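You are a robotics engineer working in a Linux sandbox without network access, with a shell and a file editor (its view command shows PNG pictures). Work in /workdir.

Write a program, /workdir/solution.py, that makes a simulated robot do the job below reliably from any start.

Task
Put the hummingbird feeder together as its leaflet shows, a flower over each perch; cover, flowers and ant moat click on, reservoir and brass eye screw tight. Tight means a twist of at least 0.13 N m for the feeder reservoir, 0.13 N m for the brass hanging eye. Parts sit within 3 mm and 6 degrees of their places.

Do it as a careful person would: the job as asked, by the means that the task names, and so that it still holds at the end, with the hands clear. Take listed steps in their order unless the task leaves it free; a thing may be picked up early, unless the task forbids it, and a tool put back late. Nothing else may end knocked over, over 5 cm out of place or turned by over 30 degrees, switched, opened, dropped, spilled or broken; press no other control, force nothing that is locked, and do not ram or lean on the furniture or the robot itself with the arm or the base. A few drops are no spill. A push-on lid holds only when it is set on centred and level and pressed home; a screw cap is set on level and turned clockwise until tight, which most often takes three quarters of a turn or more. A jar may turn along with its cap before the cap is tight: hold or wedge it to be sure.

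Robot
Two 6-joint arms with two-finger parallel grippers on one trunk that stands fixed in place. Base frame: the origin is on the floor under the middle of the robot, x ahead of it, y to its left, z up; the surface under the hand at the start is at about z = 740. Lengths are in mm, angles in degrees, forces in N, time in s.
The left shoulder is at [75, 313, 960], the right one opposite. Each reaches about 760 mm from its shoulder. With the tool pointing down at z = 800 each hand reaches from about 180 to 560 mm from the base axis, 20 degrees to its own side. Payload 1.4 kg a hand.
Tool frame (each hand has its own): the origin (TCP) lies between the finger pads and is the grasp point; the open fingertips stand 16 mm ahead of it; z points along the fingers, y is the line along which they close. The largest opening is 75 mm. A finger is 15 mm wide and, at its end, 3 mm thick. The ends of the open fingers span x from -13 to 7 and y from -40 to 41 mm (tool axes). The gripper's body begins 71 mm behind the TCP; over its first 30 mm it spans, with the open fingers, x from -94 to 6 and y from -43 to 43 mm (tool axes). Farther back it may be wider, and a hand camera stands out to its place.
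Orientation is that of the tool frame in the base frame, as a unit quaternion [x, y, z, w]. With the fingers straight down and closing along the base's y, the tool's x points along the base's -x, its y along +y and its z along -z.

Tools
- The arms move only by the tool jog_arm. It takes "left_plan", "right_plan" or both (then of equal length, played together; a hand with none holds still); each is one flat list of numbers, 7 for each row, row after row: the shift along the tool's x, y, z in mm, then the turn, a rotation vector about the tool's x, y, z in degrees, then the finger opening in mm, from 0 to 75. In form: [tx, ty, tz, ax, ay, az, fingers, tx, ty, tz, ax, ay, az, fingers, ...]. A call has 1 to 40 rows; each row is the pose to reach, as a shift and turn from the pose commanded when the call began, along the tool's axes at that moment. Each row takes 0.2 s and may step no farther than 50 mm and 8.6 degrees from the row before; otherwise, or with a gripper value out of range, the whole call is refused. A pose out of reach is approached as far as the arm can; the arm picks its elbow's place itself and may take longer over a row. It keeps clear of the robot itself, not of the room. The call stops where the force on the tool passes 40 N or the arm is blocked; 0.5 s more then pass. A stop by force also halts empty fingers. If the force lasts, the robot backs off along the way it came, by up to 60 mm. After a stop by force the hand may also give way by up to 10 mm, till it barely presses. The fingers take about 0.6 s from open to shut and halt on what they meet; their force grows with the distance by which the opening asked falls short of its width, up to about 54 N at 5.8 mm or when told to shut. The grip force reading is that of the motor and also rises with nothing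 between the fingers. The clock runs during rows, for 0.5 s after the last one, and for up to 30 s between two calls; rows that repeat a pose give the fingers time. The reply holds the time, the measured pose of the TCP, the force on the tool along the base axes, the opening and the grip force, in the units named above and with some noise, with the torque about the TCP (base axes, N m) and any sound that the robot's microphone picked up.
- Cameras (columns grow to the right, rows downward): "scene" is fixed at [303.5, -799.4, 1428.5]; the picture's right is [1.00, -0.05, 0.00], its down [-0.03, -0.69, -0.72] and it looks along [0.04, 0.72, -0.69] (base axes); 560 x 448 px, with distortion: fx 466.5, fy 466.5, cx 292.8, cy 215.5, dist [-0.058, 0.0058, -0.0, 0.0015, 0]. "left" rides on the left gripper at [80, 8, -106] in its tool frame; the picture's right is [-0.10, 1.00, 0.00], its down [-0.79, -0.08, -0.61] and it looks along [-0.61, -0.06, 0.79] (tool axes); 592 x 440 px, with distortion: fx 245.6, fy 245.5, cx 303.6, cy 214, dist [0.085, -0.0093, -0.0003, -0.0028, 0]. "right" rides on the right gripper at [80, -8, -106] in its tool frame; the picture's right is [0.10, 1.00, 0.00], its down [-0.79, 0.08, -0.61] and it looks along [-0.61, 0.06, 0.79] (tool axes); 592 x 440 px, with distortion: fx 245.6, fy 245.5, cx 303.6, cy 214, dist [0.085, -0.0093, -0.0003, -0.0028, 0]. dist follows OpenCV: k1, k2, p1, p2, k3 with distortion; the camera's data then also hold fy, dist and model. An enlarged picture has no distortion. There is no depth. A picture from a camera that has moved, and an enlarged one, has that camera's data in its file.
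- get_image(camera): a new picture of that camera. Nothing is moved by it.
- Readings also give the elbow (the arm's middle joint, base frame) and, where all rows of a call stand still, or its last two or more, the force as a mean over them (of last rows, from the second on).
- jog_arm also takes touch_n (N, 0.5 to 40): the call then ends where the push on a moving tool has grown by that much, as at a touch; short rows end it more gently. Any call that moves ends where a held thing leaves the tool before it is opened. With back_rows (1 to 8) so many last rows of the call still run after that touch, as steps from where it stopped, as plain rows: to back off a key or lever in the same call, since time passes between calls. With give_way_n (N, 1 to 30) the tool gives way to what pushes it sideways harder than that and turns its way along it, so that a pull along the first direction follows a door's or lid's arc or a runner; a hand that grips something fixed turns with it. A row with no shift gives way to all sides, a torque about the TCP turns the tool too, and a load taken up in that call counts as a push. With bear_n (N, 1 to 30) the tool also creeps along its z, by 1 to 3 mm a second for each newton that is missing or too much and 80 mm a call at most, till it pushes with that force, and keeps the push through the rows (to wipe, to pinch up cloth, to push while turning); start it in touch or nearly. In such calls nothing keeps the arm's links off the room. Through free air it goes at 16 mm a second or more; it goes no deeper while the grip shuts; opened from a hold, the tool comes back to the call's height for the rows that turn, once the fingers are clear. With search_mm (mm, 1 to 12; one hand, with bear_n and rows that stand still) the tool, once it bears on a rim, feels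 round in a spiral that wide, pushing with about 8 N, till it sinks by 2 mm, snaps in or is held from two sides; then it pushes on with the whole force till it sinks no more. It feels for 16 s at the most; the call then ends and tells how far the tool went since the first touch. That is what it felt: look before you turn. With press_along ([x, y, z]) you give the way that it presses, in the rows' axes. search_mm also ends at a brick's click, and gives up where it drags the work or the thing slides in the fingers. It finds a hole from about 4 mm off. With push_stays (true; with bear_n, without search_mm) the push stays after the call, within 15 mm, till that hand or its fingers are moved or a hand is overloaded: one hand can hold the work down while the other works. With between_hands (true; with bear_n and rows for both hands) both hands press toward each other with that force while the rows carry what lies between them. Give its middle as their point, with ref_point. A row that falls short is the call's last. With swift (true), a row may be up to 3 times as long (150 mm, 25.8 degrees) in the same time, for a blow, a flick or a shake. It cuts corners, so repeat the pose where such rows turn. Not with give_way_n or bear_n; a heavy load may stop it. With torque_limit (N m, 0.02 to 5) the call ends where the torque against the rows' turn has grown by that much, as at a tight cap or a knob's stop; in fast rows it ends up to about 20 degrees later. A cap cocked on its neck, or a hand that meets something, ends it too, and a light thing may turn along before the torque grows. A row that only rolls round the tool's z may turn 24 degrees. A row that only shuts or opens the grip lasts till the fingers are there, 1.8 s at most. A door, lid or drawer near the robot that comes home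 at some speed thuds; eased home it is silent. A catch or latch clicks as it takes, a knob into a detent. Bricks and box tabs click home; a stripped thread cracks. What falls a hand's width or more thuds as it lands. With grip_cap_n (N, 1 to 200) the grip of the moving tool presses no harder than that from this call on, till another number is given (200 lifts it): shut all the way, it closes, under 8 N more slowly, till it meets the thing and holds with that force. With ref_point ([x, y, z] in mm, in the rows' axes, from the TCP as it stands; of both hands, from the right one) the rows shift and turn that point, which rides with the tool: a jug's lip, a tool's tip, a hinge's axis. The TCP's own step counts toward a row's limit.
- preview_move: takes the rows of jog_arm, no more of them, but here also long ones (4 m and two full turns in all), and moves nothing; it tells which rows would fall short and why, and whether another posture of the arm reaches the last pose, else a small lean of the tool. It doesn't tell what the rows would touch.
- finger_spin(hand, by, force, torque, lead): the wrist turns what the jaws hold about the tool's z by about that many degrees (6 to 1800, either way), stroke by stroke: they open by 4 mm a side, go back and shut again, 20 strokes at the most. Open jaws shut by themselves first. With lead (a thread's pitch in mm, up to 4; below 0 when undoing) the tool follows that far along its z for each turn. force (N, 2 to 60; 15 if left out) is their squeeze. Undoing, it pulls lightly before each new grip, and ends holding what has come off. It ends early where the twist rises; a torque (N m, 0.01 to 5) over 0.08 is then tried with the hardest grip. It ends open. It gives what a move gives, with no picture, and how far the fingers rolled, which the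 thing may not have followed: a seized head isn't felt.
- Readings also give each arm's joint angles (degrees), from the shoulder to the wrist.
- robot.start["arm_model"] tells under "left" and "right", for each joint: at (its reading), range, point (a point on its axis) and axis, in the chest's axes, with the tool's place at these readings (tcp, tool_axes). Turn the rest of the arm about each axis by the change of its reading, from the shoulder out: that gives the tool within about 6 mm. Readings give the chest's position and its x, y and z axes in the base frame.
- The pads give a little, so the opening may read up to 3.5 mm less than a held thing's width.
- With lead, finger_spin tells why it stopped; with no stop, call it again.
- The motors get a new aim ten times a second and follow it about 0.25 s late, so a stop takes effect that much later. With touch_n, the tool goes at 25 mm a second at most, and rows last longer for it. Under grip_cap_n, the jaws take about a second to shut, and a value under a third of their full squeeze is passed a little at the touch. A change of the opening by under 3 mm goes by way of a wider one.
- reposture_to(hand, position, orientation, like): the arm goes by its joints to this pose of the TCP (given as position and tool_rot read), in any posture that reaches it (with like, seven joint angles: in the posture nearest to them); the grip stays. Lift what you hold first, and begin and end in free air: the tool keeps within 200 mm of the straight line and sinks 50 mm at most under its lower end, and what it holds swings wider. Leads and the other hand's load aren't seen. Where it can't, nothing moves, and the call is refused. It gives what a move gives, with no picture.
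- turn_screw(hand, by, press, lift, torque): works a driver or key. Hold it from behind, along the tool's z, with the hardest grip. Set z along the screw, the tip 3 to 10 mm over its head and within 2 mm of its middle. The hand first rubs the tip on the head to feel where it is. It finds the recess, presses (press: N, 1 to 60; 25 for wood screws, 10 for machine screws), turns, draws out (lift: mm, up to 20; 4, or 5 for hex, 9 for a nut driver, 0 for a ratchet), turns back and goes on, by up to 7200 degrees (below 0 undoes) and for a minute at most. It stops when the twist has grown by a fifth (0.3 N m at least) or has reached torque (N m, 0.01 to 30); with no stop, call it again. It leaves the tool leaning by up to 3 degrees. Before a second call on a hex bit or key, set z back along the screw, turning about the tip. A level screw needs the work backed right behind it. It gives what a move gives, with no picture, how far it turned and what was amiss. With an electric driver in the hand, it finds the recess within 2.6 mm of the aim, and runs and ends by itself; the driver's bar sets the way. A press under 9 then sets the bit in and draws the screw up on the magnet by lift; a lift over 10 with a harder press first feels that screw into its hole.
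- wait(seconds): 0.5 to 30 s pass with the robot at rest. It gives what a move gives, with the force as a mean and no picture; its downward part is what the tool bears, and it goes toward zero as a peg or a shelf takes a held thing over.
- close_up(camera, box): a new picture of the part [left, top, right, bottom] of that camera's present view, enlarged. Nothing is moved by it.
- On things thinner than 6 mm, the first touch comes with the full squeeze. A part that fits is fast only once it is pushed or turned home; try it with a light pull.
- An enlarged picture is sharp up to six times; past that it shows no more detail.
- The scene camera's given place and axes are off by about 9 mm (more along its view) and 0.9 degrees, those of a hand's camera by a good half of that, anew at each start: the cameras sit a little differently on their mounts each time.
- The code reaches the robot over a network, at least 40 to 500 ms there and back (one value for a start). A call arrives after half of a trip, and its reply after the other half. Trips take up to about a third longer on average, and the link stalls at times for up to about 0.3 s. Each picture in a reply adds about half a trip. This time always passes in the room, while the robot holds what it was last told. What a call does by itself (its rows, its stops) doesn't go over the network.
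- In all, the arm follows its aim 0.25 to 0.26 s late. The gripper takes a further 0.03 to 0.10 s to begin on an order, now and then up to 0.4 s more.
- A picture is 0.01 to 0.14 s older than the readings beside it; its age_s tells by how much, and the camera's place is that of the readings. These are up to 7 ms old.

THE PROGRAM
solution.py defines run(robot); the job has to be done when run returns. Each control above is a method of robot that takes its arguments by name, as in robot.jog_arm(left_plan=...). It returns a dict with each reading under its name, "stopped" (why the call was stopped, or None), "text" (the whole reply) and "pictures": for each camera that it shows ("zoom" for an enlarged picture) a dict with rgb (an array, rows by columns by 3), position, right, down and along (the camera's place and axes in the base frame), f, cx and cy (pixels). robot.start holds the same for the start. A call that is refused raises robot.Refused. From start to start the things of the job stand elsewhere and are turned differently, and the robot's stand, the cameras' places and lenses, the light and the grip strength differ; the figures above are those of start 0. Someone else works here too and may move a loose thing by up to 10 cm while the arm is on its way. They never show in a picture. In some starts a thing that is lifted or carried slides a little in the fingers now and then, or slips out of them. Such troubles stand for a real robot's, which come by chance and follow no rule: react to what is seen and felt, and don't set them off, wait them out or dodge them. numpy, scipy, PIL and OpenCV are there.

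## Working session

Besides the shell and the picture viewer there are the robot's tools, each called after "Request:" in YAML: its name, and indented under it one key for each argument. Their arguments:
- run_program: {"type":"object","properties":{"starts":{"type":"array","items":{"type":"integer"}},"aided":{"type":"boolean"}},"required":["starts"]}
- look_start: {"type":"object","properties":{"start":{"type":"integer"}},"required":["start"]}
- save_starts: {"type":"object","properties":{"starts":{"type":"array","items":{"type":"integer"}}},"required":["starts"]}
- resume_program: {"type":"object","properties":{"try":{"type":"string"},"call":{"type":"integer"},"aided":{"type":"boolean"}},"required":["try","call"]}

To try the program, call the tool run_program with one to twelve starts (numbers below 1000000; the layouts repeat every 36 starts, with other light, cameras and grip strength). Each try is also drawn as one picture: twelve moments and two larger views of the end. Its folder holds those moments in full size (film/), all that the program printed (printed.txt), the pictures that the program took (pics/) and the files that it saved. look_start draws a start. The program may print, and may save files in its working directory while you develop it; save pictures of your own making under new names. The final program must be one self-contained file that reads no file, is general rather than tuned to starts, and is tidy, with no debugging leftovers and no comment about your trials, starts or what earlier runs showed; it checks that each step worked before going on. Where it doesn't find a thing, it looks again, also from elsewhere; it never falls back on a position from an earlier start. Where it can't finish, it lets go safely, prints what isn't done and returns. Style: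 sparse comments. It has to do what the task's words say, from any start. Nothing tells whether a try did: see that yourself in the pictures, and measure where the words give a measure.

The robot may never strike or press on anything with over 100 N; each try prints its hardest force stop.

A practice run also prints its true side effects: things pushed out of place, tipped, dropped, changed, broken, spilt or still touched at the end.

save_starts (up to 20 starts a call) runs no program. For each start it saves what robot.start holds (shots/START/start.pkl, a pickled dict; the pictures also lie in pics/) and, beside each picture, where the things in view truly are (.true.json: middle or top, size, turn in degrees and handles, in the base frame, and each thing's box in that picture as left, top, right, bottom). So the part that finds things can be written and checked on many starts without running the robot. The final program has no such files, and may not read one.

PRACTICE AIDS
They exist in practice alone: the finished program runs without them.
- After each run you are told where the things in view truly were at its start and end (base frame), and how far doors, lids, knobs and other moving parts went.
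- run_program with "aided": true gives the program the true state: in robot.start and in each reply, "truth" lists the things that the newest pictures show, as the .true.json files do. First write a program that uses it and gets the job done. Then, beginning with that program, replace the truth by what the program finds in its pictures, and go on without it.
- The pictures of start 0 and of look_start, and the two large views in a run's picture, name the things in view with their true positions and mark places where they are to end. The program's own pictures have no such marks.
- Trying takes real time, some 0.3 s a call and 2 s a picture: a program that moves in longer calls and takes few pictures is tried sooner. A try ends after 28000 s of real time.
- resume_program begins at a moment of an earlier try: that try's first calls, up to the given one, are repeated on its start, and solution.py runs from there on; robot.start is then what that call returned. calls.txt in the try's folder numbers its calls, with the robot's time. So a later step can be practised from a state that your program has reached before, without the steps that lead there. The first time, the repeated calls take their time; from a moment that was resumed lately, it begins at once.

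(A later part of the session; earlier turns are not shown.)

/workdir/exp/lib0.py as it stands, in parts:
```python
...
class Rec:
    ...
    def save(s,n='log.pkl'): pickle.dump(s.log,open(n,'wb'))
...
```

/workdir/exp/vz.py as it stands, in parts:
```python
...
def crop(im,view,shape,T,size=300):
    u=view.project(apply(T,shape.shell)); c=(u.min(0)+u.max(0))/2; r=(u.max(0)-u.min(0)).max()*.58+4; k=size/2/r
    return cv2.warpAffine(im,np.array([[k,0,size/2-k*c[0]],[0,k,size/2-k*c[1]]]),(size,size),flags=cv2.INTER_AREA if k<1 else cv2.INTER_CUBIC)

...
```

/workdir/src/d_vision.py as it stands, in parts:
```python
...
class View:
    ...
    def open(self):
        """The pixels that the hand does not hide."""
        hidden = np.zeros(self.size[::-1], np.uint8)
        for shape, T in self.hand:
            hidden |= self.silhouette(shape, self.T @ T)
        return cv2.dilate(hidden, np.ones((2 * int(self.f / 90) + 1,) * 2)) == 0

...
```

```bash
cd /workdir; cat src/j_cell.py src/k_hands.py
```

```text
# ---------------------------------------------------------------- looking

# The places of the tool from which an arm surveys its half of the table: x, y and lean.
SURVEY = ((400, 300, 5), (260, 440, 0), (500, 440, 20), (500, 170, 20), (260, 150, 0))


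class Cell:
    """The robot and what it knows of the things on the table."""

    def __init__(self, robot):
        self.robot = robot
        self.arms = [Arm(self.call, hand, robot.start) for hand in HANDS]
        self.base, self.table = Thing("base", pose(p=(0, 0, -TABLE))), None
        self.things = [Thing("robot", pose(p=(0, 0, TABLE))), self.base]
        self.stays, self.blanks, self.tried, self.used, self.working = [], [], [], [], None
        self.snaps = self.popped = self.surveys = 0

    def loose(self, *kinds):
        return [thing for thing in self.things if thing.kind in kinds and thing.parent is None]

    def fitted(self, *kinds):
        return [thing for thing in self.things if thing.kind in kinds and thing.parent is not None]

    def call(self, name, **arguments):
        try:
            reply = getattr(self.robot, name)(**arguments)
        except self.robot.Refused as refusal:
            raise Refusal("%s was refused: %s" % (name, refusal))
        DEV.log(name, arguments, reply)  # dev
        for sound in re.findall("snap|pop", str(reply.get("heard"))):
            change = 1 if sound == "snap" else -1
            self.snaps, self.popped = self.snaps + change, max(self.popped - change, 0)
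        for arm in self.arms if "left_position" in reply else ():
            arm.read(reply)
            if arm.load is not None and arm.width < min(arm.held_width - 2.5, 0.7 * arm.held_width):
                part, arm.load, arm.lost = arm.load, None, True
                part.put(raised(part.T, TABLE - part.T[2, 3]))
                raise Trouble("the %s slipped out of the fingers" % part.kind)
        return reply

    def travel(self, arm, T, opening=75):
        """Takes an arm to a pose through free air, once the other is out of the way; empty fingers are to open this wide."""
        if self.working not in (None, arm):
            self.park(self.working)
        self.working = arm
        goal, spare = arm.angles(T)
        if spare < 1.5:
            arm.failures.append(T)
            raise Blocked("out of the %s arm's reach" % arm.hand)
        if opening < arm.opening - 3:
            arm.grip(opening)
        elif arm.load is None and room([T], arm.opening, self.things) < min(room([T], opening, self.things), 14) - 2:
            self.travel(arm, above(arm, T, 70), arm.opening)
            arm.grip(opening)
        for q in route(arm, goal, self.things):
            arm.jump(q)

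    def park(self, arm):
        options = [(k, arm, [pose(DOWN, (x, y * arm.side, 990))]) for k, (x, y) in enumerate(((280, 480), (190, 560)))]
        self.travel(arm, easiest(options, 75, self.things, 25)[1][0])
        self.working = None

    def visit(self, arms, point, distance, turn=0.0):
        """Brings a camera to rest at a distance from a point."""
        arm, T = viewpoint(arms, point, distance, self.things, turn)
        self.travel(arm, T)
        arm.rest(3, 75)
        return arm

    def close_up(self, arm, thing, spare):
        """An enlarged picture of a part, with the other parts nearby noted as hiding it."""
        view = arm.close_up(apply(thing.T, thing.shape.shell), spare)
        self.screen(view, thing)
        return view

    def others(self, thing):
        """All things but this one; the base and its cover count as one."""
        return [other for other in self.things if other is not thing
                and not ({thing.kind, other.kind} == {"base", "cover"} and thing.root is other.root)]

    def screen(self, view, thing):
        for other in self.others(thing):
            if other.shape and norm(other.middle - thing.middle) < 230:
                view.hide(other.shape, other.T, 1.5)

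    def sight(self, arm, thing, reach=4.0):
        """Corrects the place of a part that is about where it is believed to be; otherwise looks around for it.

        A perch must match closely, since from above it looks much the same either way up.
        """
        view = self.close_up(arm, thing, 8 + reach)
        found = fit([view], thing.shape, first_guess(view, thing.shape, thing.T), reach, (8, 8, 3, 1.5, 1.5, 8))
        DEV.fit(view, thing.shape, thing.T, found, thing.kind)  # dev
        if found.score > {"base": 0.68, "perch": 0.85}.get(thing.kind, 0.6):
            self.note(view, thing, found)
        elif thing is not self.base or found.shown > 0.05 or not self.fitted("moat"):
            try:
                return self.locate(arm, thing, 45)
            except Trouble:
                if thing is not self.base or found.shown > 0.35 or found.score < 0.25:
                    raise
        return view

    def track(self, arm):
        """Follows the base if it has slid a little since it was last seen. Tells whether it could."""
        base = self.base
        view = self.close_up(arm, base, 11)
        seen = base.T @ base.bias
        found = fit([view], base.shape, seen, 3, (4, 4, 0.02, 0.02, 0.02, 4))
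        DEV.fit(view, base.shape, seen, found, "track")  # dev
        if found.score > 0.62:
            base.put(found.T @ inv(base.bias))
        return found.score > 0.62

    def base_fits(self, view, spare):
        """Fits of the base by the colours of all that is on it, with their worth."""
        base, believed = self.base, self.base.T
        members = [(part.shape, inv(base.T) @ part.T) for part in [base] + self.fitted("perch", "flower", "moat")]
        T = best_cover(view, members, believed, spare)
        base.put(T)
        view.unhide()
        self.screen(view, base)
        base.put(believed)
        fits = [fit([view], base.shape, T, reach, (12, 12, 18, 5, 5, 10), 9) for reach in (3, 10)]
        DEV.say("  guess base", gap(base.T, T), [round(found.score, 2) for found in fits])  # dev
        return [(found.score * min(1, found.shown / 0.25) + 0.45, found) for found in fits]

    def part_fits(self, view, thing, spare):
        """Fits of a part to its edges nearby and to the patches of its colour, with their worth."""
        shape, valid = thing.shape, unhidden(view, self.things)
        rivals = [other for other in self.loose(*SHAPES) if alike(other, thing)]
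        patches = blobs(view, shape.colour, unhidden(view, self.things, shape.colour))
        valid = np.any([valid] + patches, 0)

        def is_own(T):
            return min(rivals, key=lambda other: norm(other.middle - apply(T, shape.middle))) is thing

        guesses, results = [], []
        for blob in patches:
            matches = match_blob(view, blob, valid, shape, rests_at(view, blob, thing.kind, self.things))
            by_rest = {round(T[2, 3]): (overlap, T) for overlap, T in matches[::-1] if overlap > 0.3}
            guesses += [(overlap, T) for overlap, T in by_rest.values() if is_own(T)]
        starts = [(T, 3 + shape.radius / 9) for _, T in sorted(guesses, key=lambda guess: -guess[0])[:5]]
        starts += [(best_edges(view, shape, thing.T @ pose(rot_z(turn)), min(spare, 30)), 2.5)
                   for turn in range(0, 60, 12 if thing.kind == "flower" else 60)]
        for T, reach in starts:
            tilt = 8 if shape.radius < 35 else 4
            found = fit([view], shape, T, reach, (12, 12, 2 + shape.radius / 8, tilt, tilt, 10), 9)
            drawn = (view.silhouette(shape, found.T) > 0) & valid
            overlap = max([(drawn & blob).sum() / (drawn | blob).sum() for blob in patches] + [0.5 * (shape.colour == "clear")])
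            low = lowest(shape, found.T)
            afloat = max(-low if self.is_propped(thing, found.T) else abs(low), 4) - 4
            DEV.say("  guess", "z %.1f -> score %.2f overlap %.2f low %.1f" % (T[2, 3] - TABLE, found.score, overlap, low))  # dev
            if is_own(found.T):
                results.append((found.score * min(1, found.shown / 0.3) + overlap - afloat / 20, found))
        return results

    def is_propped(self, thing, T):
        """Whether a part at this pose may rest on something other than the table."""
        points = apply(T, thing.shape.shell)
        return any(other.distance(points).min() < 5 for other in self.others(thing) if other.kind != "robot")

    def locate(self, arm, thing, spare):
        """Finds anew how a loose part lies, within spare of where it is believed to be."""
        view = self.close_up(arm, thing, spare)
        results = self.base_fits(view, spare) if thing is self.base else self.part_fits(view, thing, spare)
        worth, found = max(results, key=lambda result: result[0], default=(0, Fit(thing.T)))
        DEV.fit(view, thing.shape, thing.T, found, "locate " + thing.kind)  # dev
        if worth < 1.05:
            raise Trouble("the %s is not where it was" % thing.kind)
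        if thing.kind == "cover":
            found.T = turned_to_holes(view, found.T)
        found.T = nearest_turn(thing.kind, found.T, thing.T)
        thing.stay = thing.stay if self.table is None else None
        self.note(view, thing, found)
        return view

    def note(self, view, thing, found):
        """Takes a fit as a part's place and, if it stands level, learns the arm's errors from it."""
        level = thing.kind != "perch" and found.T[2, 2] > 0.975
        if level and thing.kind in ("base", "cover", "moat") and found.score > 0.75 and found.shown > 0.4:
            if thing.stay is None:
                thing.stay = Stay(thing.kind, found.T)
                self.stays = self.stays[:1] + self.stays[1:][-14:] + [thing.stay]
            thing.stay.add(view, found)
            calibrate(self.arms, self.stays, 3 if self.table is None else 1)
            before, view.T = view.T, view.arm.camera(view.bent)
            found.T = view.T @ inv(before) @ found.T
        rest = levelled(found.T) if level else found.T
        low = lowest(thing.shape, rest)
        on_table = thing is self.base or abs(low) < 4 and not (low > 0 and self.is_propped(thing, rest))
        thing.put(found.blend(raised(rest, -low), (99, 99, 0.6 if on_table else 99, *[0.25 if level else 9] * 2, 99)))
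        thing.examined, thing.bias = True, inv(thing.T) @ found.T

    def examine(self, thing):
        """Goes to look at a loose part and at those right beside it."""
        for attempt in range(3):
            expected, turn = thing.middle, (0, -50, 50)[(self.surveys - 1 + thing.looks) % 3]
            try:
                arm = self.visit(self.arms, expected, 150 + 1.2 * thing.shape.radius, turn)
                self.locate(arm, thing, 40)
                if norm(thing.middle - expected) < 25:
                    break
            except Trouble:
                thing.looks += 1
                if attempt:
                    self.blanks.append(Thing(thing.kind, thing.T))
                    raise
        for other in self.loose(*SHAPES):
            if not other.examined and thing.distance(other.middle) < other.shape.radius + 30:
                with contextlib.suppress(Trouble):
                    self.locate(arm, other, 25)
        return arm

    def tour(self):
        """Pictures of the whole table; each tour takes them from other places than the last."""
        views, aside = [], (0, 1, -1)[self.surveys % 3]
        self.surveys += 1
        for arm in sorted(self.arms, key=lambda arm: arm is not self.working):
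            for x, y, lean in SURVEY:
                T = pose(rot_y(-lean) @ rot_z(25 * aside) @ DOWN, (x, y * arm.side - 35 * aside, 980))
                if room([T], 75, self.things) > 20 and arm.angles(T)[1] > 2:
                    with contextlib.suppress(Blocked):
                        self.travel(arm, T)
                        arm.rest(2, 75)
                        if arm.mount is arm.given_mount:
                            find_mount(arm)
                        views.append(arm.picture())
        return views

    def find_base(self, views):
        """Goes to look at the likeliest places of the base. Meanwhile the arms keep clear of where the feeder stood."""
        base, guesses = self.base, [(1, self.base.T)] * (self.table is not None)
        for view in views:
            valid = unhidden(view, self.loose("leaflet"))
            for blob in blobs(view, "red", valid):
                for overlap, T in match_blob(view, blob, valid, base.shape, resting_poses("base"))[:1]:
                    if overlap > (0.3 if self.fitted("cover") else 0.45):
                        found = fit([view], base.shape, T, 14, (25, 25, 25, 6, 6, 10))
                        guesses.append((overlap * found.score ** 2 * found.shown ** 0.5, T))
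        DEV.say("base guesses", [(round(w, 2), T[:2, 3].round()) for w, T in sorted(guesses, key=lambda g: -g[0])])  # dev
        stood = base.T
        self.things += [Thing("tower", stood) for _ in self.fitted("reservoir")]
        for _, T in sorted(guesses, key=lambda guess: -guess[0])[:4]:
            base.put(nearest_turn("base", T, stood))
            base.stay = None
            with contextlib.suppress(Trouble):
                arm = self.visit(self.arms, base.middle, 300, (0, -70, 70)[base.looks % 3])
                self.locate(arm, base, 50)
                return arm
            base.looks += 1
        base.put(stood)
        raise Trouble("the base is not to be seen")

    def tune(self):
        """Learns the errors of both arms by looking at the base from several sides. A last look shows that it stood still."""
        base, arms = self.base, sorted(self.arms, key=lambda arm: arm is not self.working)
        for arm in arms:
            for distance, turn in ((240, 80), (240, -80), (320, 20), (210, 0)):
                with contextlib.suppress(Trouble):
                    self.locate(self.visit([arm], base.middle, distance, turn), base, 40)
            DEV.say("errors", arm.hand, arm.errors)  # dev
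        self.locate(self.visit(arms[:1], base.middle, 270, -35), base, 40)
        if any(norm((arm.camera(bent) @ seen - base.T)[:2, 3]) > 10
               for stay in self.stays for arm, bent, seen, _ in stay.sightings):
            raise Trouble("the base has been moved")

    def find_loose(self, views, kinds, table, earlier):
        """Replaces the loose parts of these kinds, and the furniture, by what the views show or was seen earlier."""
        self.things = [thing for thing in self.things if thing.kind == "robot" or thing.root is self.base] + table.things
        found = detect(views, kinds, self.things, table)
        for old in earlier:
            same = [entry for entry in found if alike(entry[1], old) and norm(entry[1].middle - old.middle) < 22]
            found = [entry for entry in found if entry not in same]
            found.append((0.06 + sum(weight for weight, _ in same), Thing(old.kind, old.T)))
        for kind in kinds:
            ranked = [(weight * 0.3 ** sum(blank.kind == kind and norm(blank.middle - thing.middle) < 25
< truncated lines 278-294 >
...nd_loose(views, ["reservoir"], Table(views), earlier)
        arm = self.find_base(views)
        if self.table is None:
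            self.tune()
        else:
            self.audit(arm)
        for view in views:
            view.T = view.arm.camera(view.bent)
        self.table = Table(views)
        self.find_loose(views, [kind for kind in ORDER if len(self.fitted(kind)) < COUNTS[kind]], self.table, earlier)
        for part in self.loose("reservoir"):
            if part.T[2, 2] < 0.9:
                with contextlib.suppress(Trouble):
                    self.examine(part)
        DEV.survey(self)  # dev

    def shows(self, view, part):
        """Whether a part is seen at its place; None if that is hidden or unclear. A perch askew is noted for pressing."""
        view.unhide()
        self.screen(view, part)
        shown, share = presence(view, part.shape, part.T, view.open)
        if part.kind == "reservoir" or part.kind == "perch" and share > 0.2:
            found = fit([view], part.shape, first_guess(view, part.shape, part.T), 3, (3, 3, 3, 3, 3, 3))
            DEV.fit(view, part.shape, part.T, found, "seated " + part.kind)  # dev
            shown, share = found.shown / 2, found.score - 0.12
            if part.kind == "perch" and found.shown > 0.3 and (found.score < 0.85 or gap(part.T, found.T)[2] > 4.2):
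                part.firm = part.pressed
        DEV.say("  shows", part.kind, "%.2f %.2f" % (shown, share))  # dev
        return None if shown < 0.15 or 0.35 < share < 0.5 else bool(share > 0.4)

    def audit(self, arm):
        """Looks which seats of the feeder are taken, and corrects what is believed. Firm parts get a second chance."""
        self.sight(arm, self.base, 8)
        view = arm.close_up(apply(self.base.T, np.vstack([circle(110, 20), circle(30, 225)])))
        for kind in ORDER[1:]:
            for parent, seat in itertools.product([self.base] if kind == "perch" else self.fitted(SEATS[kind][0]),
                                                  SEATS[kind][1]):
                known = [part for part in self.fitted(kind) if norm((part.pose - seat)[:2, 3]) < 9]
                part = known[0] if known else Thing(kind, seat)
                part.parent = parent
                covered_up = any(other.parent is part for other in self.things) or kind == "gasket" and self.fitted("reservoir")
                seen = None if covered_up else self.shows(view, part)
                if seen and not known:
                    part.firm = kind == "gasket"
                    self.things.append(part)
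                part.misses = 0 if seen else part.misses + (seen is False)
                if known and part.misses > part.firm:
                    self.things.remove(part)

    def turn_of(self, view, parts):
        """How far a ring of parts on the feeder is turned from where it is believed to be."""
        T, ring = self.base.T, joined([(part.shape, inv(self.base.T) @ part.T) for part in parts])
        found = fit([view], ring, best_cover(view, [(ring, np.eye(4))], T, 5), 2, (3, 3, 1, 0.5, 0.5, 4))
        DEV.fit(view, ring, T, found, "ring " + parts[0].kind)  # dev
        return gap(T, found.T)[5]

    def measure_cover(self, arm):
        """Finds how far the cover is turned on the base, by its flowers and the perches or else by its holes."""
        cover, flowers = self.fitted("cover")[0], self.fitted("flower")
        view = self.sight(arm, self.base)
        view.unhide()
        if flowers:
            view = arm.close_up(apply(self.base.T, circle(110, 20)))
            for part in self.fitted("reservoir", "moat"):
                view.hide(part.shape, part.T, 1.5)
            turn = self.turn_of(view, flowers)
            view.hide(cover.shape, cover.T, 1.0)
            turn -= self.turn_of(view, self.fitted("perch"))
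        else:
            found = fit([view], cover.shape, turned_to_holes(view, cover.T), 1.5, (0.3, 0.3, 0.3, 0.2, 0.2, 2))
            DEV.fit(view, cover.shape, cover.T, found, "holes")  # dev
            turn = gap(cover.T, found.T)[5]
        self.seat_cover(cover, wrap(heading(cover.pose[:, 0]) + turn, 90))
        DEV.say("cover turn %.1f" % heading(cover.pose[:, 0]))  # dev
        return heading(cover.pose[:, 0])

    def seat_cover(self, cover, turn):
        cover.parent, cover.hand, cover.pose = self.base, None, pose(rot_z(turn), SEATS["cover"][1][0][:3, 3])
        self.base.shape = joined([(SHAPES["base"], np.eye(4)), (cover.shape, cover.pose)])
# ---------------------------------------------------------------- handling

# By how much a part may turn about its own axis as the fingers close on it.
TWISTS = {"base": (8, 16, 28), "flower": (10, 25), "perch": (15, 30, 60)}


class Hands(Cell):
    """Taking, carrying and setting down."""

    def check_hold(self, arm, proper=None):
        """Finds how the load sits in the fingers, also if it has slid, swung or turned into a proper grasp."""
        part = arm.load
        view = self.close_up(arm, part, 14)
        view.T = arm.eye

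        def best_of(starts, reach):
            return max((fit([view], part.shape, first_guess(view, part.shape, T), reach, (2, 1, 1.5, 2, 4, 2)) for T in starts),
                       key=lambda found: found.score)

        best = best_of([between(part.pose, inv(proper.T), k) for k in (0, 0.5, 1)] if proper else [part.pose], 3)
        if best.score < 0.68:
            down = unit(-arm.T[2, :3] * (1, 0, 1))
            starts = [shifted(part.pose, by * down) for by in (-9, -4.5, 4.5, 9, 13.5, 18)]
            starts += [shifted(part.pose, by * np.cross(down, (0, 1, 0))) for by in (-5, 5)]
            starts += [pose(rot_y(turn)) @ part.pose for turn in (-36, -24, -12, 12, 24, 36)]
            starts += [part.pose @ pose(rot_z(side * turn)) for turn in TWISTS.get(part.kind, ()) for side in (-1, 1)]
            other = best_of(starts, 4)
            DEV.say("  hold %.2f, other %.2f" % (best.score, other.score), gap(part.pose, other.T))  # dev
            best = other if other.score > max(best.score + 0.15, 0.62) else best
        if part.kind == "cover":
            best.T = turned_to_holes(view, best.T)
        DEV.fit(view, part.shape, part.pose, best, "held " + part.kind)  # dev
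        if best.score > 0.52:
            part.pose = best.T
        return best.score > 0.52 or part is self.base and best.shown < 0.1

    def take(self, part, plan):
        """From just behind a grasp, closes on a part and lifts it."""
        arm, grasp = plan.arm, plan.grasp
        stand_off = np.clip(22 - apply(inv(grasp.T), part.shape.shell)[:, 2].min(), 12, 45)
        at = part.T @ grasp.T
        arm.failures.append(at)
        arm.glide(backed(at, stand_off), rest=1)
        arm.settle(backed(at, stand_off), 2.0, tries=2)
        self.sight(arm, part)
        if norm(gap(at, part.T @ grasp.T)) > 8:
            self.withdraw(arm)
            return False
        at = part.T @ grasp.T
        self.used.append((part.kind, grasp.T))
        arm.glide(at, 8)
        if arm.settle(at, 1.2, tries=4, rise=1.0) > 4.5:
            DEV.say("did not arrive", gap(arm.T, at))  # dev
            part.examined = False
            self.withdraw(arm)
            return False
        DEV.say("at grasp", gap(arm.T, at))  # dev
        DEV.fit(self.close_up(arm, part, 14), part.shape, part.T, Fit(part.T), "at", True)  # dev
        arm.grip(0)
        DEV.say("gripped %.1f of %.1f" % (arm.width, grasp.width))  # dev
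        part.examined, part.stay = False, None
        if abs(arm.width + 0.8 - grasp.width) > (5 if grasp.proper else 3.5) or arm.width < 1.5:
            arm.grip(plan.opening)
            self.withdraw(arm)
            return False
        part.sources.append(part.T)
        part.put(part.T, hand=arm)
        part.pose[1, 3] -= apply(part.pose, grasp.T[:3, 3])[1]
        arm.load, arm.held_width = part, arm.width
        arm.glide(above(arm, arm.T, 45), 15, rest=1)
        if self.check_hold(arm, grasp.proper):
            arm.failures.pop()
            return True
        arm.glide(raised(at, 4), 8, rest=1)
        self.let_go(arm, 14)
        self.withdraw(arm)
        return False

    def withdraw(self, arm):
        arm.glide(way_out(arm, arm.T, max(arm.width, 0), self.things), 15, rest=1)

    def let_go(self, arm, extra=10):
        """Opens the fingers, with no push left in the arm."""
        part = arm.load
        arm.push(0, (0, 0, 0), 2)
        if part is not None:
            part.put(part.T)
        arm.load = None
        arm.grip(arm.width + extra)

    def set_down(self, arm, goal):
        part = arm.load
        self.travel(arm, above(arm, goal @ inv(part.pose), 35))
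        arm.rest(2)
        self.check_hold(arm)
        there = goal @ inv(part.pose)
        arm.glide(raised(there, 6), 10, rest=1)
        arm.settle(raised(there, 6), 2.0, tries=2)
        arm.glide(raised(arm.T, there[2, 3] - arm.T[2, 3] - 2), 2.5, rest=1)
        DEV.say("set down", part.kind, goal[:2, 3].round(), gap(goal, part.T), arm.force)  # dev
        self.let_go(arm, 14)
        part.examined, part.stay = False, None
        self.withdraw(arm)

    def stops(self, part, every_rest=False, taboo=()):
        taboo = list(taboo) + [self.base.T] * (part is not self.base)
        return stopovers(part, free_spots(self.table, part, self.things, taboo), every_rest)

    def plan(self, part, goals):
        """The next move that brings a part toward one of its goals, and the stops if it ends at one.

        A grasp costs more with each use since the last part went on.
        """
        used = np.reshape([T for kind, T in self.used if kind == part.kind], (-1, 4, 4))
        proper = [grasp._replace(cost=grasp.cost + 2 * nearness(used, grasp.T, 0.3, 2.5).sum())
                  for grasp in grasps_of(part, self.things)]

        @functools.lru_cache(None)
        def priced_stops(every_rest):
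            stops, falls = self.stops(part, every_rest)
            costs = remaining_costs(self.arms, part, proper, stops, falls, goals, self.things)
            costs += 4 * (falls < np.arange(len(falls)))
            return stops, costs + sum(6 * nearness(stops[falls], T) for T in part.sources + [part.T])

        best, via = choose(self.arms, part, proper, goals, self.things), None
        for enough, every_rest, askew in ((DETOUR + 2, False, False), (1e9, True, False), (3 * DETOUR, False, True),
                                          (1e9, True, True)):
            limit = best.cost if best else np.inf
            if limit > enough:
                stops, costs = priced_stops(every_rest)
                options = skewed_grasps(self.arms, part, proper, self.things) if askew else proper
                detour = options and choose(self.arms, part, options, stops, self.things, costs, limit)
                if detour:
                    best, via = detour, (stops, 2 * costs)
        if best is None:
            raise Stuck("no way was found to take the %s" % part.kind)
        DEV.plan(part, best, via)  # dev
        return best, via

    def fetch(self, part, goals):
        """Takes a part, by way of the table if need be. Returns the arm and the goal that it is held for."""
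        for attempt in range(8):
            if attempt == 0 or not part.examined:
                self.examine(part)
            plan, via = self.plan(part, goals)
            arm, planned = plan.arm, part.T
            try:
                self.travel(arm, backed(planned @ plan.grasp.T, 55), plan.opening)
            except Blocked:
                arm.failures.append(backed(planned @ plan.grasp.T, 40))
                continue
            arm.rest(3, plan.opening)
            self.sight(arm, part)
            change = gap(planned @ plan.grasp.T, part.T @ plan.grasp.T)
            if norm(change[:3]) > 12 or norm(change[3:]) > 15 or strain(arm, (part.T @ plan.grasp.T)[None]) == np.inf:
                continue
            if self.take(part, plan):
                goal = None if via else best_goal(arm, goals, self.things, need=0.6 if part.kind == "perch" else -0.5)
                if goal is not None:
                    return arm, goal
                self.set_aside(arm, via)
            else:
                part.looks += 1
        raise Trouble("the %s could not be taken" % part.kind)

    def set_aside(self, arm, via=None):
        """Sets the load down on the table, at one of the stops given if it can."""
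        part = arm.load
        goal = None
        for drop in (0, 4) * bool(via):
            goal = best_goal(arm, raised(via[0], drop), self.things, via[1]) if goal is None else goal
        for drop, every_rest in itertools.product((0, 4, 9), (False, True)):
            if goal is None:
                stops = raised(self.stops(part, every_rest)[0], drop)
                goal = best_goal(arm, stops, self.things, norm(stops[:, :3, 3] - part.middle, axis=1) / 150)
        self.set_down(arm, raised(part.sources[-1], 4) if goal is None else goal)

    def make_room(self, part, spare):
        """Sets aside the part that lies nearest to another, if that is within spare. The tall reservoir needs more room."""
        shell = apply(part.T, part.shape.shell)
        gaps = {other: other.distance(shell).min() - 14 * (other.kind == "reservoir")
                for other in self.loose(*ORDER) if other is not part}
        if min(gaps.values(), default=spare) < spare:
            other = min(gaps, key=gaps.get)
            DEV.say("make room", other.kind, gaps[other])  # dev
            self.set_down(*self.fetch(other, self.stops(other, taboo=[part.T])[0]))

    def move_base(self, period, cost_of, unease=0.0):
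        """Brings the base to the place that costs least, clearing that first.

        Its turn there matters up to a period. To stay costs unease more.
        """
        base = self.base
        if cost_of(base.T[None])[0] + unease < DETOUR + 2:
            return
        places = work_places(self.table, base, self.things, range(0, period, max(15, period // 12)))
        costs = cost_of(np.array([T for T, _, _ in places])) + [crowding for _, crowding, _ in places]
        costs[0] += unease
        for k in np.argsort(costs)[:25]:
            T, _, blocking = places[k]
            if k == 0 or costs[k] == np.inf:
                break
            goals = np.array([T @ pose(rot_z(a)) for a in range(0, 360, period)])
            staying = [thing for thing in self.things if thing not in blocking]
            if choose(self.arms, base, grasps_of(base, staying), goals, staying, 0.0):
                DEV.say("move base", T[:2, 3], "%.1f for %.1f" % (costs[k], costs[0]), [b.kind for b in blocking])  # dev
                for part in blocking:
                    self.set_down(*self.fetch(part, self.stops(part, taboo=[T])[0]))
                self.set_down(*self.fetch(base, goals))
                self.examine(base)
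                return
        DEV.say("base stays %.1f" % costs[0])  # dev
```

```bash
cd /workdir; python3 -c "
from PIL import Image
im=Image.open('runs/053_start478/film.png')
b=[(140,70,285,170),(150,270,285,370),(460,270,605,370),(780,270,925,370),(1100,270,1245,370),(140,465,285,570),(460,465,605,570),(780,465,925,570)]
out=Image.new('RGB',(1740,1260))
for i,x in enumerate(b):
    c=im.crop(x); c=c.resize((c.width*4,c.height*4),Image.LANCZOS); out.paste(c,((i%3)*580,(i//3)*420))
out.save('tmp/z478.png')
"; python3 - <<'E'
import re
for run in ('053_start478',):
    L=[l.split() for l in open(f'/workdir/runs/{run}/calls.txt')]
    s='';last=0
    for n,t,_,name in L:
        t=float(t)
        if int(t//25)!=last: s+='\n%4d #%s '%(t,n); last=int(t//25)
        s+={'reposture_to':'R','jog_arm':'j','close_up':'c','get_image':'G'}.get(name,'?')
        if t>1500: break
    print(s)
E
```

```text
RRRjjcjcjcGRjGRjGRjGRjGRRjjc
  25 #29 jcjcGRjGRjGRjGRjGRjcRjcRjcR
  50 #56 jcRjcRRjcRjcRjcRjcRRjc
  84 #78 RRjcjRjcjjcjjjj
 100 #93 jcRRjccjjjjcjjjjjjjjjjjjj
 125 #118 jjjjccRRjcjRjcjjcjjjjcRjc
 151 #143 jjjjjjRjcRjccjRjcjjcjjj
 175 #166 jjcRjccjjcjjjjccjjjjccRjcj
 200 #192 RjcjjcjjjjjjcRRjcjjjjjjR
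 225 #216 jcjRjcjjcjjjjcRRjccjjcjjjj
 250 #242 jjccjjjjccRjcjRjcjjcjjjjjc
 275 #268 Rjccjjjjcjjjjjjjjjjccjjjjj
 300 #294 jjjccjjjjjjjjjjccjjjjccR
 325 #318 jcjRRjcjjccjjjcjjjjR
 350 #338 RjcjRjcjjcjjjjcRRjcjjj
 375 #360 jjjRjcjRjccjjcjjjjjjjcRR
 400 #384 jcjjjjjjRRjcjRjcj
 425 #401 jccjRjccjjcjjjjjcRjc
 450 #421 jjjjjjRjcjRRjcjjcjjjjjc
 476 #444 RjcjjjjjjRRjcjRjcjjcjj
 500 #466 jjjcRRjccjcjjjjjjjjccjjjjcc
 526 #493 RRjcRjRjcjcjjjjjjj
 550 #511 cRjccjjcjjjjjjjjjjjjjj
 575 #533 jccRjcjRjcjcjjjjcRRjccjcj
 600 #558 jjjjjjjjjjRjjRjjRRjcj
 626 #579 jjjjjjRRjGRjGRjGRjGRjGR
 650 #602 RjGRjGRjGRjGRjGRjcRjccc
 678 #625 RRjcjRjcjjcjjjjcRjcjj
 700 #646 jjjjjRRjcjRjcjjjjjj
 725 #665 jjjRjcjjjjjjjjjRRjc
 751 #684 jRjcjjcjjjjcRjccjjcjjjjj
 776 #708 jjjjjjjjjjccRRjcjRjc
 800 #728 jjcjjjcRRjccjcjjjjjjjjccRjc
 825 #755 RjcjjjcjjjjcRjccjjcjjjjjj
 850 #780 jjjjjcjjjcjjj
 875 #793 jjjcjjjcjjjj
 901 #805 jjcjjjcjjjjj
 925 #817 jcjjjcjjjjjjcjjcj
 950 #834 jjjjjjjccjjRRjcRjcj
 975 #853 jcjjjjjjjcRjccjjcjjjj
1000 #874 jjjjjjccRRjcjRjcjjcjjjjj
1026 #898 jcRRjccjjccjjjjjjjjjjcjjjj
1050 #924 jjjjjcjjjccjjjj
1078 #939 jjjcjjjccjjjj
1101 #952 jjjcjjjccjjjjj
1125 #966 jjjcjjjccjjjjj
1150 #980 jjcjjjccjjjjjjjc
1175 #996 jjjccjjjjj
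1200 #1006 jjjcjjjRRRjccjjjjjRjR
1225 #1027 jccjccjjjjjjjjjccc
1250 #1045 jjjjjjjjjjccjccj
1276 #1061 jjjjjRRRRjcjjjjjj
1301 #1078 jRRjcccccRjcccjRRjGRjGRjGR
1325 #1104 jGRjGRRjGRjGRjGRjGRjGRRjcc
1350 #1130 cRRRjcRjcjRRjGRjGRjGR
1375 #1151 jGRRjGRRjGRjGRjGRjGRjGRRR
1400 #1176 jcccRRRjcRjcjRRjGRjGRjG
1425 #1199 RjGRRjGRRjGRjGRjGRjGRjGRR
1451 #1224 RjcccRRRjcRjcjRRjGRjGR
1476 #1246 jGRjGRjGRRjGRjGRjGRjGRjGR
1500 #1271 R
```

View /workdir/tmp/z478.png

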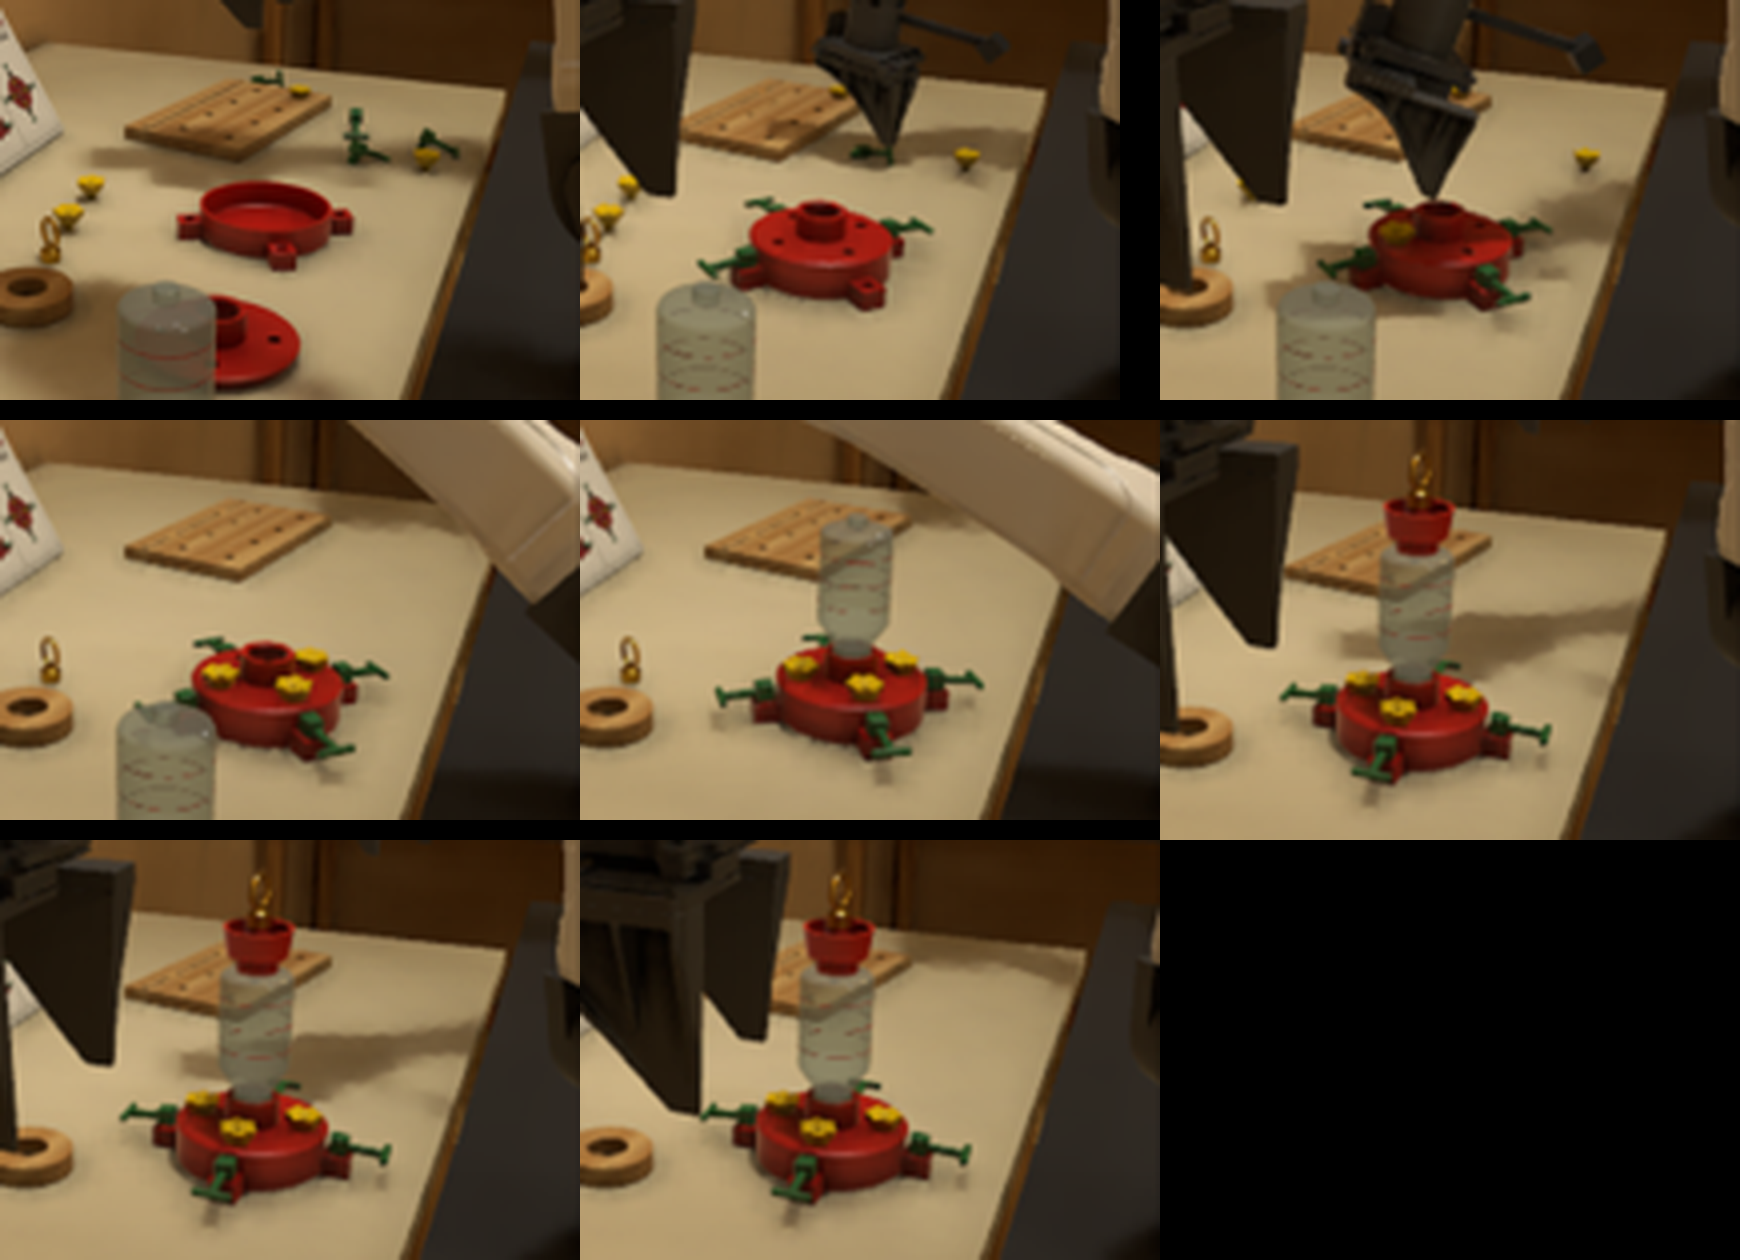

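```bash
cd /workdir; cat src/f_arm.py; sed -n 275,297p src/j_cell.py; grep -n "flower" src/c_parts.py src/i_plan.py src/g_world.py src/h_find.py
```

```text
# ---------------------------------------------------------------- the arms

# Per joint, in degrees: how far it trails its command, its least step, its play and its sag per N m.
FRICTION = np.array([0.35, 1.35, 0.95, 1.1, 1.0, 0.8])
LEAST_STEP = np.array([0.1, 0.2, 0.2, 0.06, 0.06, 0.15])
PLAY = np.array([0.16, 0.065, 0.01, 0.03, 0.13, 0.08])
SAG = np.array([0, 0.025, 0, 0.55, 0.5, 0])
STIFFNESS = np.radians([80, 80, 80, 10, 10, 10])
# Spread of what differs from start to start: joint offsets, camera mount, shoulder mount.
ERROR_SPREAD = np.array([0.5, 0.6, 0.6, 2.4, 1.0, 2.4, 0.5, 0.5, 0.7, 0.2, 0.2, 0.2, 10, 6, 3, 0.45, 0.4, 0.1])


class Trouble(Exception):
    """A step did not work out."""


class Refusal(Trouble):
    """The robot did not accept a call."""


class Blocked(Trouble):
    """An arm could not go where it was sent."""


class Stuck(Trouble):
    """There is no plan for a step."""


def read_pose(reply, hand):
    return pose(Rotation.from_quat(reply[hand + "_tool_rot"]).as_matrix(), reply[hand + "_position"])


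def between(A, B, share):
    return nudged(A, gap(A, B) * share)


class Arm:
    """One arm. q is what its motors read, aim what they were told, T where its tool truly is.

    Its failures are the poses at which something went wrong; plans avoid them.
    """

    def __init__(self, call, hand, start):
        self.call, self.hand = call, hand
        self.side = MIRROR[hand][1]
        self.shoulder = SHOULDER * MIRROR[hand][:3]
        self.errors, self.play = np.zeros(18), np.zeros(6)
        self.q = self.aim = np.array(start[hand + "_joint angles"])[JOINTS]
        self.lens = View(start["pictures"][hand])
        self.given_mount = self.mount = inv(read_pose(start, hand)) @ self.lens.T
        self.offsets, self.doubt = np.zeros(6), 2 * np.eye(6)
        self.balance = np.ones(3)
        self.opening, self.load, self.held_width, self.lost = 75.0, None, 0.0, True
        self.failures = []
        self.read(start)

    def read(self, reply):
        q = np.array(reply[self.hand + "_joint angles"])[JOINTS]
        T, axes, places = forward(self.hand, q)
        weight = 1 / np.array([0.12, 0.12, 0.12, 0.05, 0.05, 0.05])
        slope = leverage(axes, places, T[:3, 3]) * weight[:, None]
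        self.reading = read_pose(reply, self.hand)
        miss = gap(T, self.reading) * weight
        self.moved_to(q + np.linalg.solve(slope.T @ slope + np.eye(6) / 0.04 ** 2, slope.T @ miss))
        self.width = reply[self.hand + "_width"]
        self.force = np.array(reply[self.hand + "_wrist_force"])
        self.torque = np.array(reply[self.hand + "_ft_torque"])  # dev

    def read_view(self, view):
        """Takes the camera's place as a reading, less its steady offsets from those along the base's and the tool's axes."""
        T = view.T @ inv(self.given_mount)
        slope = np.hstack([np.eye(3), T[:3, :3]])
        miss = (T - self.reading)[:3, 3] - slope @ self.offsets
        gain = self.doubt @ slope.T @ inv(slope @ self.doubt @ slope.T + (0.1 + miss @ miss / 4) * np.eye(3))
        self.offsets, self.doubt = self.offsets + gain @ miss, self.doubt - gain @ slope @ self.doubt
        self.moved_to(inverse(self.hand, shifted(T, -slope @ self.offsets))[0])

    def moved_to(self, q):
        self.play = np.clip(self.play + q - self.q, -PLAY, PLAY)
        self.q = q

    @property
    def stand(self):
        return nudged(pose(p=self.shoulder), self.errors[12:]) @ pose(p=-self.shoulder)

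    @property
    def bent(self):
        return self.q + SAG * gravity(self.hand, self.q) - self.play

    @property
    def T(self):
        return self.tool(self.bent)

    @property
    def eye(self):
        return nudged(self.mount, self.errors[6:12])

    def tool(self, bent):
        return self.stand @ forward(self.hand, bent + self.errors[:6])[0]

    def camera(self, bent):
        return self.tool(bent) @ self.eye

    def angles(self, T):
        """Motor angles for true poses, and their distance from the limits."""
        q, spare = inverse(self.hand, inv(self.stand) @ T)
        q = q - self.errors[:6] - SAG * gravity(self.hand, q)
        return q, np.minimum(spare + 2, np.minimum(q - LIMITS[:, 0], LIMITS[:, 1] - q).min(-1))

    def jump(self, q):
        """Goes by the joints through free air; this also makes the aim known again."""
        aim = q + FRICTION * np.clip((q - self.q) / 2, -1, 1)
        T = forward(self.hand, aim)[0]
        try:
            reply = self.call("reposture_to", hand=self.hand, position=T[:3, 3].tolist(), like=np.insert(aim, 2, 0).tolist(),
                              orientation=Rotation.from_matrix(T[:3, :3]).as_quat().tolist())
            self.aim, self.lost = aim, bool(reply["stopped"])
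        except Refusal:
            DEV.say("refused", self.q, q)  # dev
            self.lost = False
            self.steer([aim, aim])
        if np.abs(self.q - q).max() > 12:
            self.failures.append(self.tool(q))
            raise Blocked("the %s arm did not get there" % self.hand)

    def steer(self, aims, opening=None, **options):
        """Sends the motors through these aims, one row each or more. A stretched arm gets longer to come to rest."""
        self.opening = self.opening if opening is None else float(np.clip(opening, 0, 75))
        if self.lost:
            self.jump(self.q)
        rows = [self.aim]
        for aim in aims:
            way = forward(self.hand, np.linspace(rows[-1], aim, 7))[0]
            steps = norm(np.reshape([gap(a, b) for a, b in zip(way, way[1:])], (-1, 2, 3)), axis=2)
            rows += list(np.linspace(rows[-1], aim, int(6 * (steps / (44, 8.2)).max()) + 2)[1:])
        rows = rows[1:] + rows[-1:] * (3 if rows[-1][2] < 55 else 0)
        while rows:
            batch, rows = rows[:20], rows[20:]
            steps = inv(forward(self.hand, self.aim)[0]) @ forward(self.hand, np.array(batch))[0]
            plan = [float(x) for D in steps for x in (*D[:3, 3], *rotvec(D[:3, :3]), self.opening)]
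            reply = self.call("jog_arm", **{self.hand + "_plan": plan}, **options)
            self.aim = batch[-1]
            DEV.note("steer", hand=self.hand, n=DEV.n, aim=self.aim, q=self.q, rows=len(batch))  # dev
            if "torque grew" in (reply["stopped"] or ""):
                self.aim = self.q
                break
            if reply["stopped"] or "out of reach" in reply["text"]:
                wanted, self.aim, self.lost = self.aim, self.q, True
                if reply["stopped"] or rows or np.abs(wanted - self.q).max() > 6:
                    self.failures.append(self.tool(wanted))
                    raise Trouble(reply["stopped"]) if reply["stopped"] else Blocked("the %s arm fell short" % self.hand)
        return reply

    def follow(self, poses, opening=None, rest=0, force=0.0, tip=(0, 0, 0), **options):
        """Follows true poses, leading each joint by its friction, and by what it takes to bear down with a force."""
        path, spare = self.angles(np.array(poses))
        if spare.min() < min(1.5, self.angles(self.T)[1] - 1):
            self.failures.append(self.T)
            raise Blocked("out of the %s arm's reach" % self.hand)
        lead, aims = self.aim - self.q - self.bearing(self.q, force, tip), []
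        for step, q in zip(np.diff(np.vstack([self.q - self.play, path]), axis=0), path):
            lead = np.clip(lead + 12 * step, -FRICTION - PLAY, FRICTION + PLAY)
            aims.append(q + lead + self.bearing(q, force, tip))
        return self.steer(aims + aims[-1:] * rest, opening, **options)

    def bearing(self, q, force, tip):
        """How far the joints must be led for a point of the tool to bear down with a force."""
        T, axes, places = forward(self.hand, q + self.errors[:6])
        return -force * np.cross(axes, apply(T, tip) - places)[:, 2] / 1000 / STIFFNESS

    def glide(self, T, pace=25.0, **options):
        """Goes straight to a true pose, pace mm a row."""
        now = self.T
        way = gap(now, T)
        n = int(max(norm(way[:3]) / pace, norm(way[3:]) / min(pace, 7.0))) + 1
        return self.follow([between(now, T, (k + 1) / n) for k in range(n)], **options)

    def slopes(self, point):
        _, axes, places = forward(self.hand, self.bent + self.errors[:6])
        return leverage(axes, places, apply(inv(self.stand), point))

    def settle(self, T, near=1.0, tip=(0, 0, 0), tries=5, rise=0.5):
        """Works a point of the tool to within near of its goal; small errors are left to the wrist.

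        With no weight on rise, it is only put on the arc along which the shoulder alone takes it there.
        """
        weight, before, least = np.array([1, 1, rise, 0.6, 0.6, 0.6]), self.q + 1, np.inf
        for attempt in range(tries + 1):
            now = self.T @ pose(p=tip)
            miss, slope = gap(now, T @ pose(p=tip)), self.slopes(now[:3, 3])
            if not rise:
                arc = slope[:, 1] / slope[2, 1]
                miss, slope = miss - arc * miss[2], slope - np.outer(arc, slope[2])
            DEV.settle(self, attempt, miss)  # dev
            miss, slope = miss * weight, slope * weight[:, None]
            if (norm(miss[:3]) < near and norm(miss[3:]) < near + 0.7) or attempt == tries:
                return norm(miss[:3])
            choices = []
            for free in itertools.product((0, 1), *[(0, 1)[:1 + (rise > 0)]] * 2, (0, 1), (0, 1), (0, 1)):
                step = np.linalg.solve((slope * free).T @ (slope * free) + 0.02 * np.eye(6), (slope * free).T @ miss)
                doubt = norm(slope * LEAST_STEP * free) ** 2
                choices.append((norm(miss - slope @ step) ** 2 + doubt, np.round(step, 6)))
            step = min(choices, key=lambda choice: choice[0])[1] * (0.5 if norm(miss) > least + 2 else 1)
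            least = min(least, norm(miss))
            sense, lag = np.sign(step), self.aim - self.q
            step = step + sense * PLAY - self.play * np.abs(sense)
            stuck = np.abs(self.q - before) < 0.3
            lead = sense * np.clip(lag * sense, FRICTION + 0.7 * LEAST_STEP, np.where(stuck, 2.5, 1.25) * FRICTION)
            before = self.q
            aim = self.q + np.where(sense == 0, 0.5 * lag, lead + step)
            self.steer([aim, aim])

    def dip(self, by, point):
        """Lowers a point of the tool, or lifts it, by the shoulder alone."""
        step, lag = -by / self.slopes(point)[2, 1], self.aim - self.q
        aim = self.q + 0.4 * np.clip(lag, -FRICTION, FRICTION)
        aim[1] = self.q[1] + np.sign(step) * np.clip(np.sign(step) * lag[1], FRICTION[1] + 0.2, 2.4)
        return self.steer([aim + np.eye(6)[1] * step * share for share in (0, 0.33, 0.67, 1)])

    def push(self, force, tip, rows=4):
        """Bears straight down on what a point of the tool touches."""
        lead = self.bearing(self.q, force, tip)
        lead[:3] += np.clip(self.bearing(self.q, 4, tip), -FRICTION, FRICTION)[:3] * (force > 0)
        return self.steer(list(np.linspace(self.aim, self.q + lead, rows + 1)[1:]) + [self.q + lead])

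    def grip(self, opening):
        self.rest(1, opening)

    def rest(self, rows, opening=None):
        self.steer([self.q if self.lost else self.aim] * rows, opening)

    def picture(self, box=None):
        """A picture of the hand's camera, or of a box in it, with the hand noted as hiding things."""
        if box is None:
            view = View(self.call("get_image", camera=self.hand)["pictures"][self.hand], self.balance)
        else:
            view = View(self.call("close_up", camera=self.hand, box=box)["pictures"]["zoom"], self.balance)
        self.read_view(view)
        view.T = self.T @ self.eye
        view.hand = [(fingers(max(self.width, 0)), inv(self.eye)), (PALM, inv(self.eye))]
        view.unhide()
        view.arm, view.bent = self, self.bent
        DEV.view(view)  # dev
        return view

    def close_up(self, points, spare=6.0):
        """An enlarged picture that takes in these points and spare mm around them."""
        self.lens.T = self.T @ self.eye
        pixels = self.lens.project(points)
        spare = spare * self.lens.f / norm(np.mean(points, 0) - self.lens.T[:3, 3])
        low = np.clip(pixels.min(0) - spare, 0, self.lens.size)
        high = np.clip(pixels.max(0) + spare, 0, self.lens.size)
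        size = np.minimum(max((high - low).max(), 130), self.lens.size)
        low = np.clip((low + high - size) / 2, 0, self.lens.size - size)
        return self.picture([int(x) for x in (*low, *(low + size))])


            found.append((0.06 + sum(weight for weight, _ in same), Thing(old.kind, old.T)))
        for kind in kinds:
            ranked = [(weight * 0.3 ** sum(blank.kind == kind and norm(blank.middle - thing.middle) < 25
                                           for blank in self.blanks), thing) for weight, thing in found if thing.kind == kind]
            ranked.sort(key=lambda entry: -entry[0])
            DEV.say("found", kind, [(round(w, 2), t.middle.round()) for w, t in ranked[:COUNTS[kind] + 1]])  # dev
            self.things += [thing for _, thing in ranked[:COUNTS[kind] - len(self.fitted(kind))]]

    def survey(self):
        """Finds everything anew."""
        if self.surveys == 0:
            for arm in self.arms:
                arm.balance = colour_balance(arm.lens)
                self.park(arm)
        if self.table is None:
            self.stays = []
            for arm in self.arms:
                arm.errors = np.zeros(18)
        views, earlier = self.tour(), [part for part in self.loose(*ORDER) if part.examined]
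        self.find_loose(views, ["reservoir"], Table(views), earlier)
        arm = self.find_base(views)
        if self.table is None:
            self.tune()
src/c_parts.py:21:    "flower": Shape("yellow", [lathe([(0, 0), (3.5, 0), (4.5, 1), (4.5, 9), (9, 9), (10.5, 12.5, 0.4), (11.3, 15.3, 2),
src/c_parts.py:80:    "flower": [Tube(4.5, 0, 9), Tube(11, 9, 15), Tube(14, 15, 21)],
src/c_parts.py:93:COUNTS = {"base": 1, "cover": 1, "perch": 4, "flower": 4, "gasket": 1, "reservoir": 1, "moat": 1, "eye": 1}
src/c_parts.py:95:SYMMETRY = {"base": 90, "cover": 90, "perch": 360, "flower": 60, "gasket": 0, "reservoir": 0, "moat": 0, "eye": 180}
src/c_parts.py:96:ORDER = ("cover", "perch", "flower", "gasket", "reservoir", "moat", "eye")
src/c_parts.py:98:TURN_STEPS = {"cover": 90, "perch": 360, "flower": 20, "gasket": 15, "reservoir": 15, "moat": 15, "eye": 10}
src/c_parts.py:105:    "flower": ("cover", [T @ pose(p=(41, 0, 3.3)) for T in QUARTERS]),
src/c_parts.py:112:ENTRY = {"cover": 6.8, "perch": 11.5, "flower": 9, "gasket": 19, "reservoir": 13, "moat": 9, "eye": 8}
src/i_plan.py:202:        "flower": [Hold(pose(rot_z(a), (0, 0, 20)), 27, (8, 11)) for a in around]
src/h_find.py:8:    "flower": [np.eye(3), rot_x(180), rot_y(60), rot_y(60) @ rot_z(30)],
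src/h_find.py:18:    "flower": [(rot_y(112), 2)],
src/h_find.py:22:PROPPED = {"perch": [(np.eye(3), 13.0), (rot_y(43), 22.5)], "flower": [(np.eye(3), 6.5)]}
```

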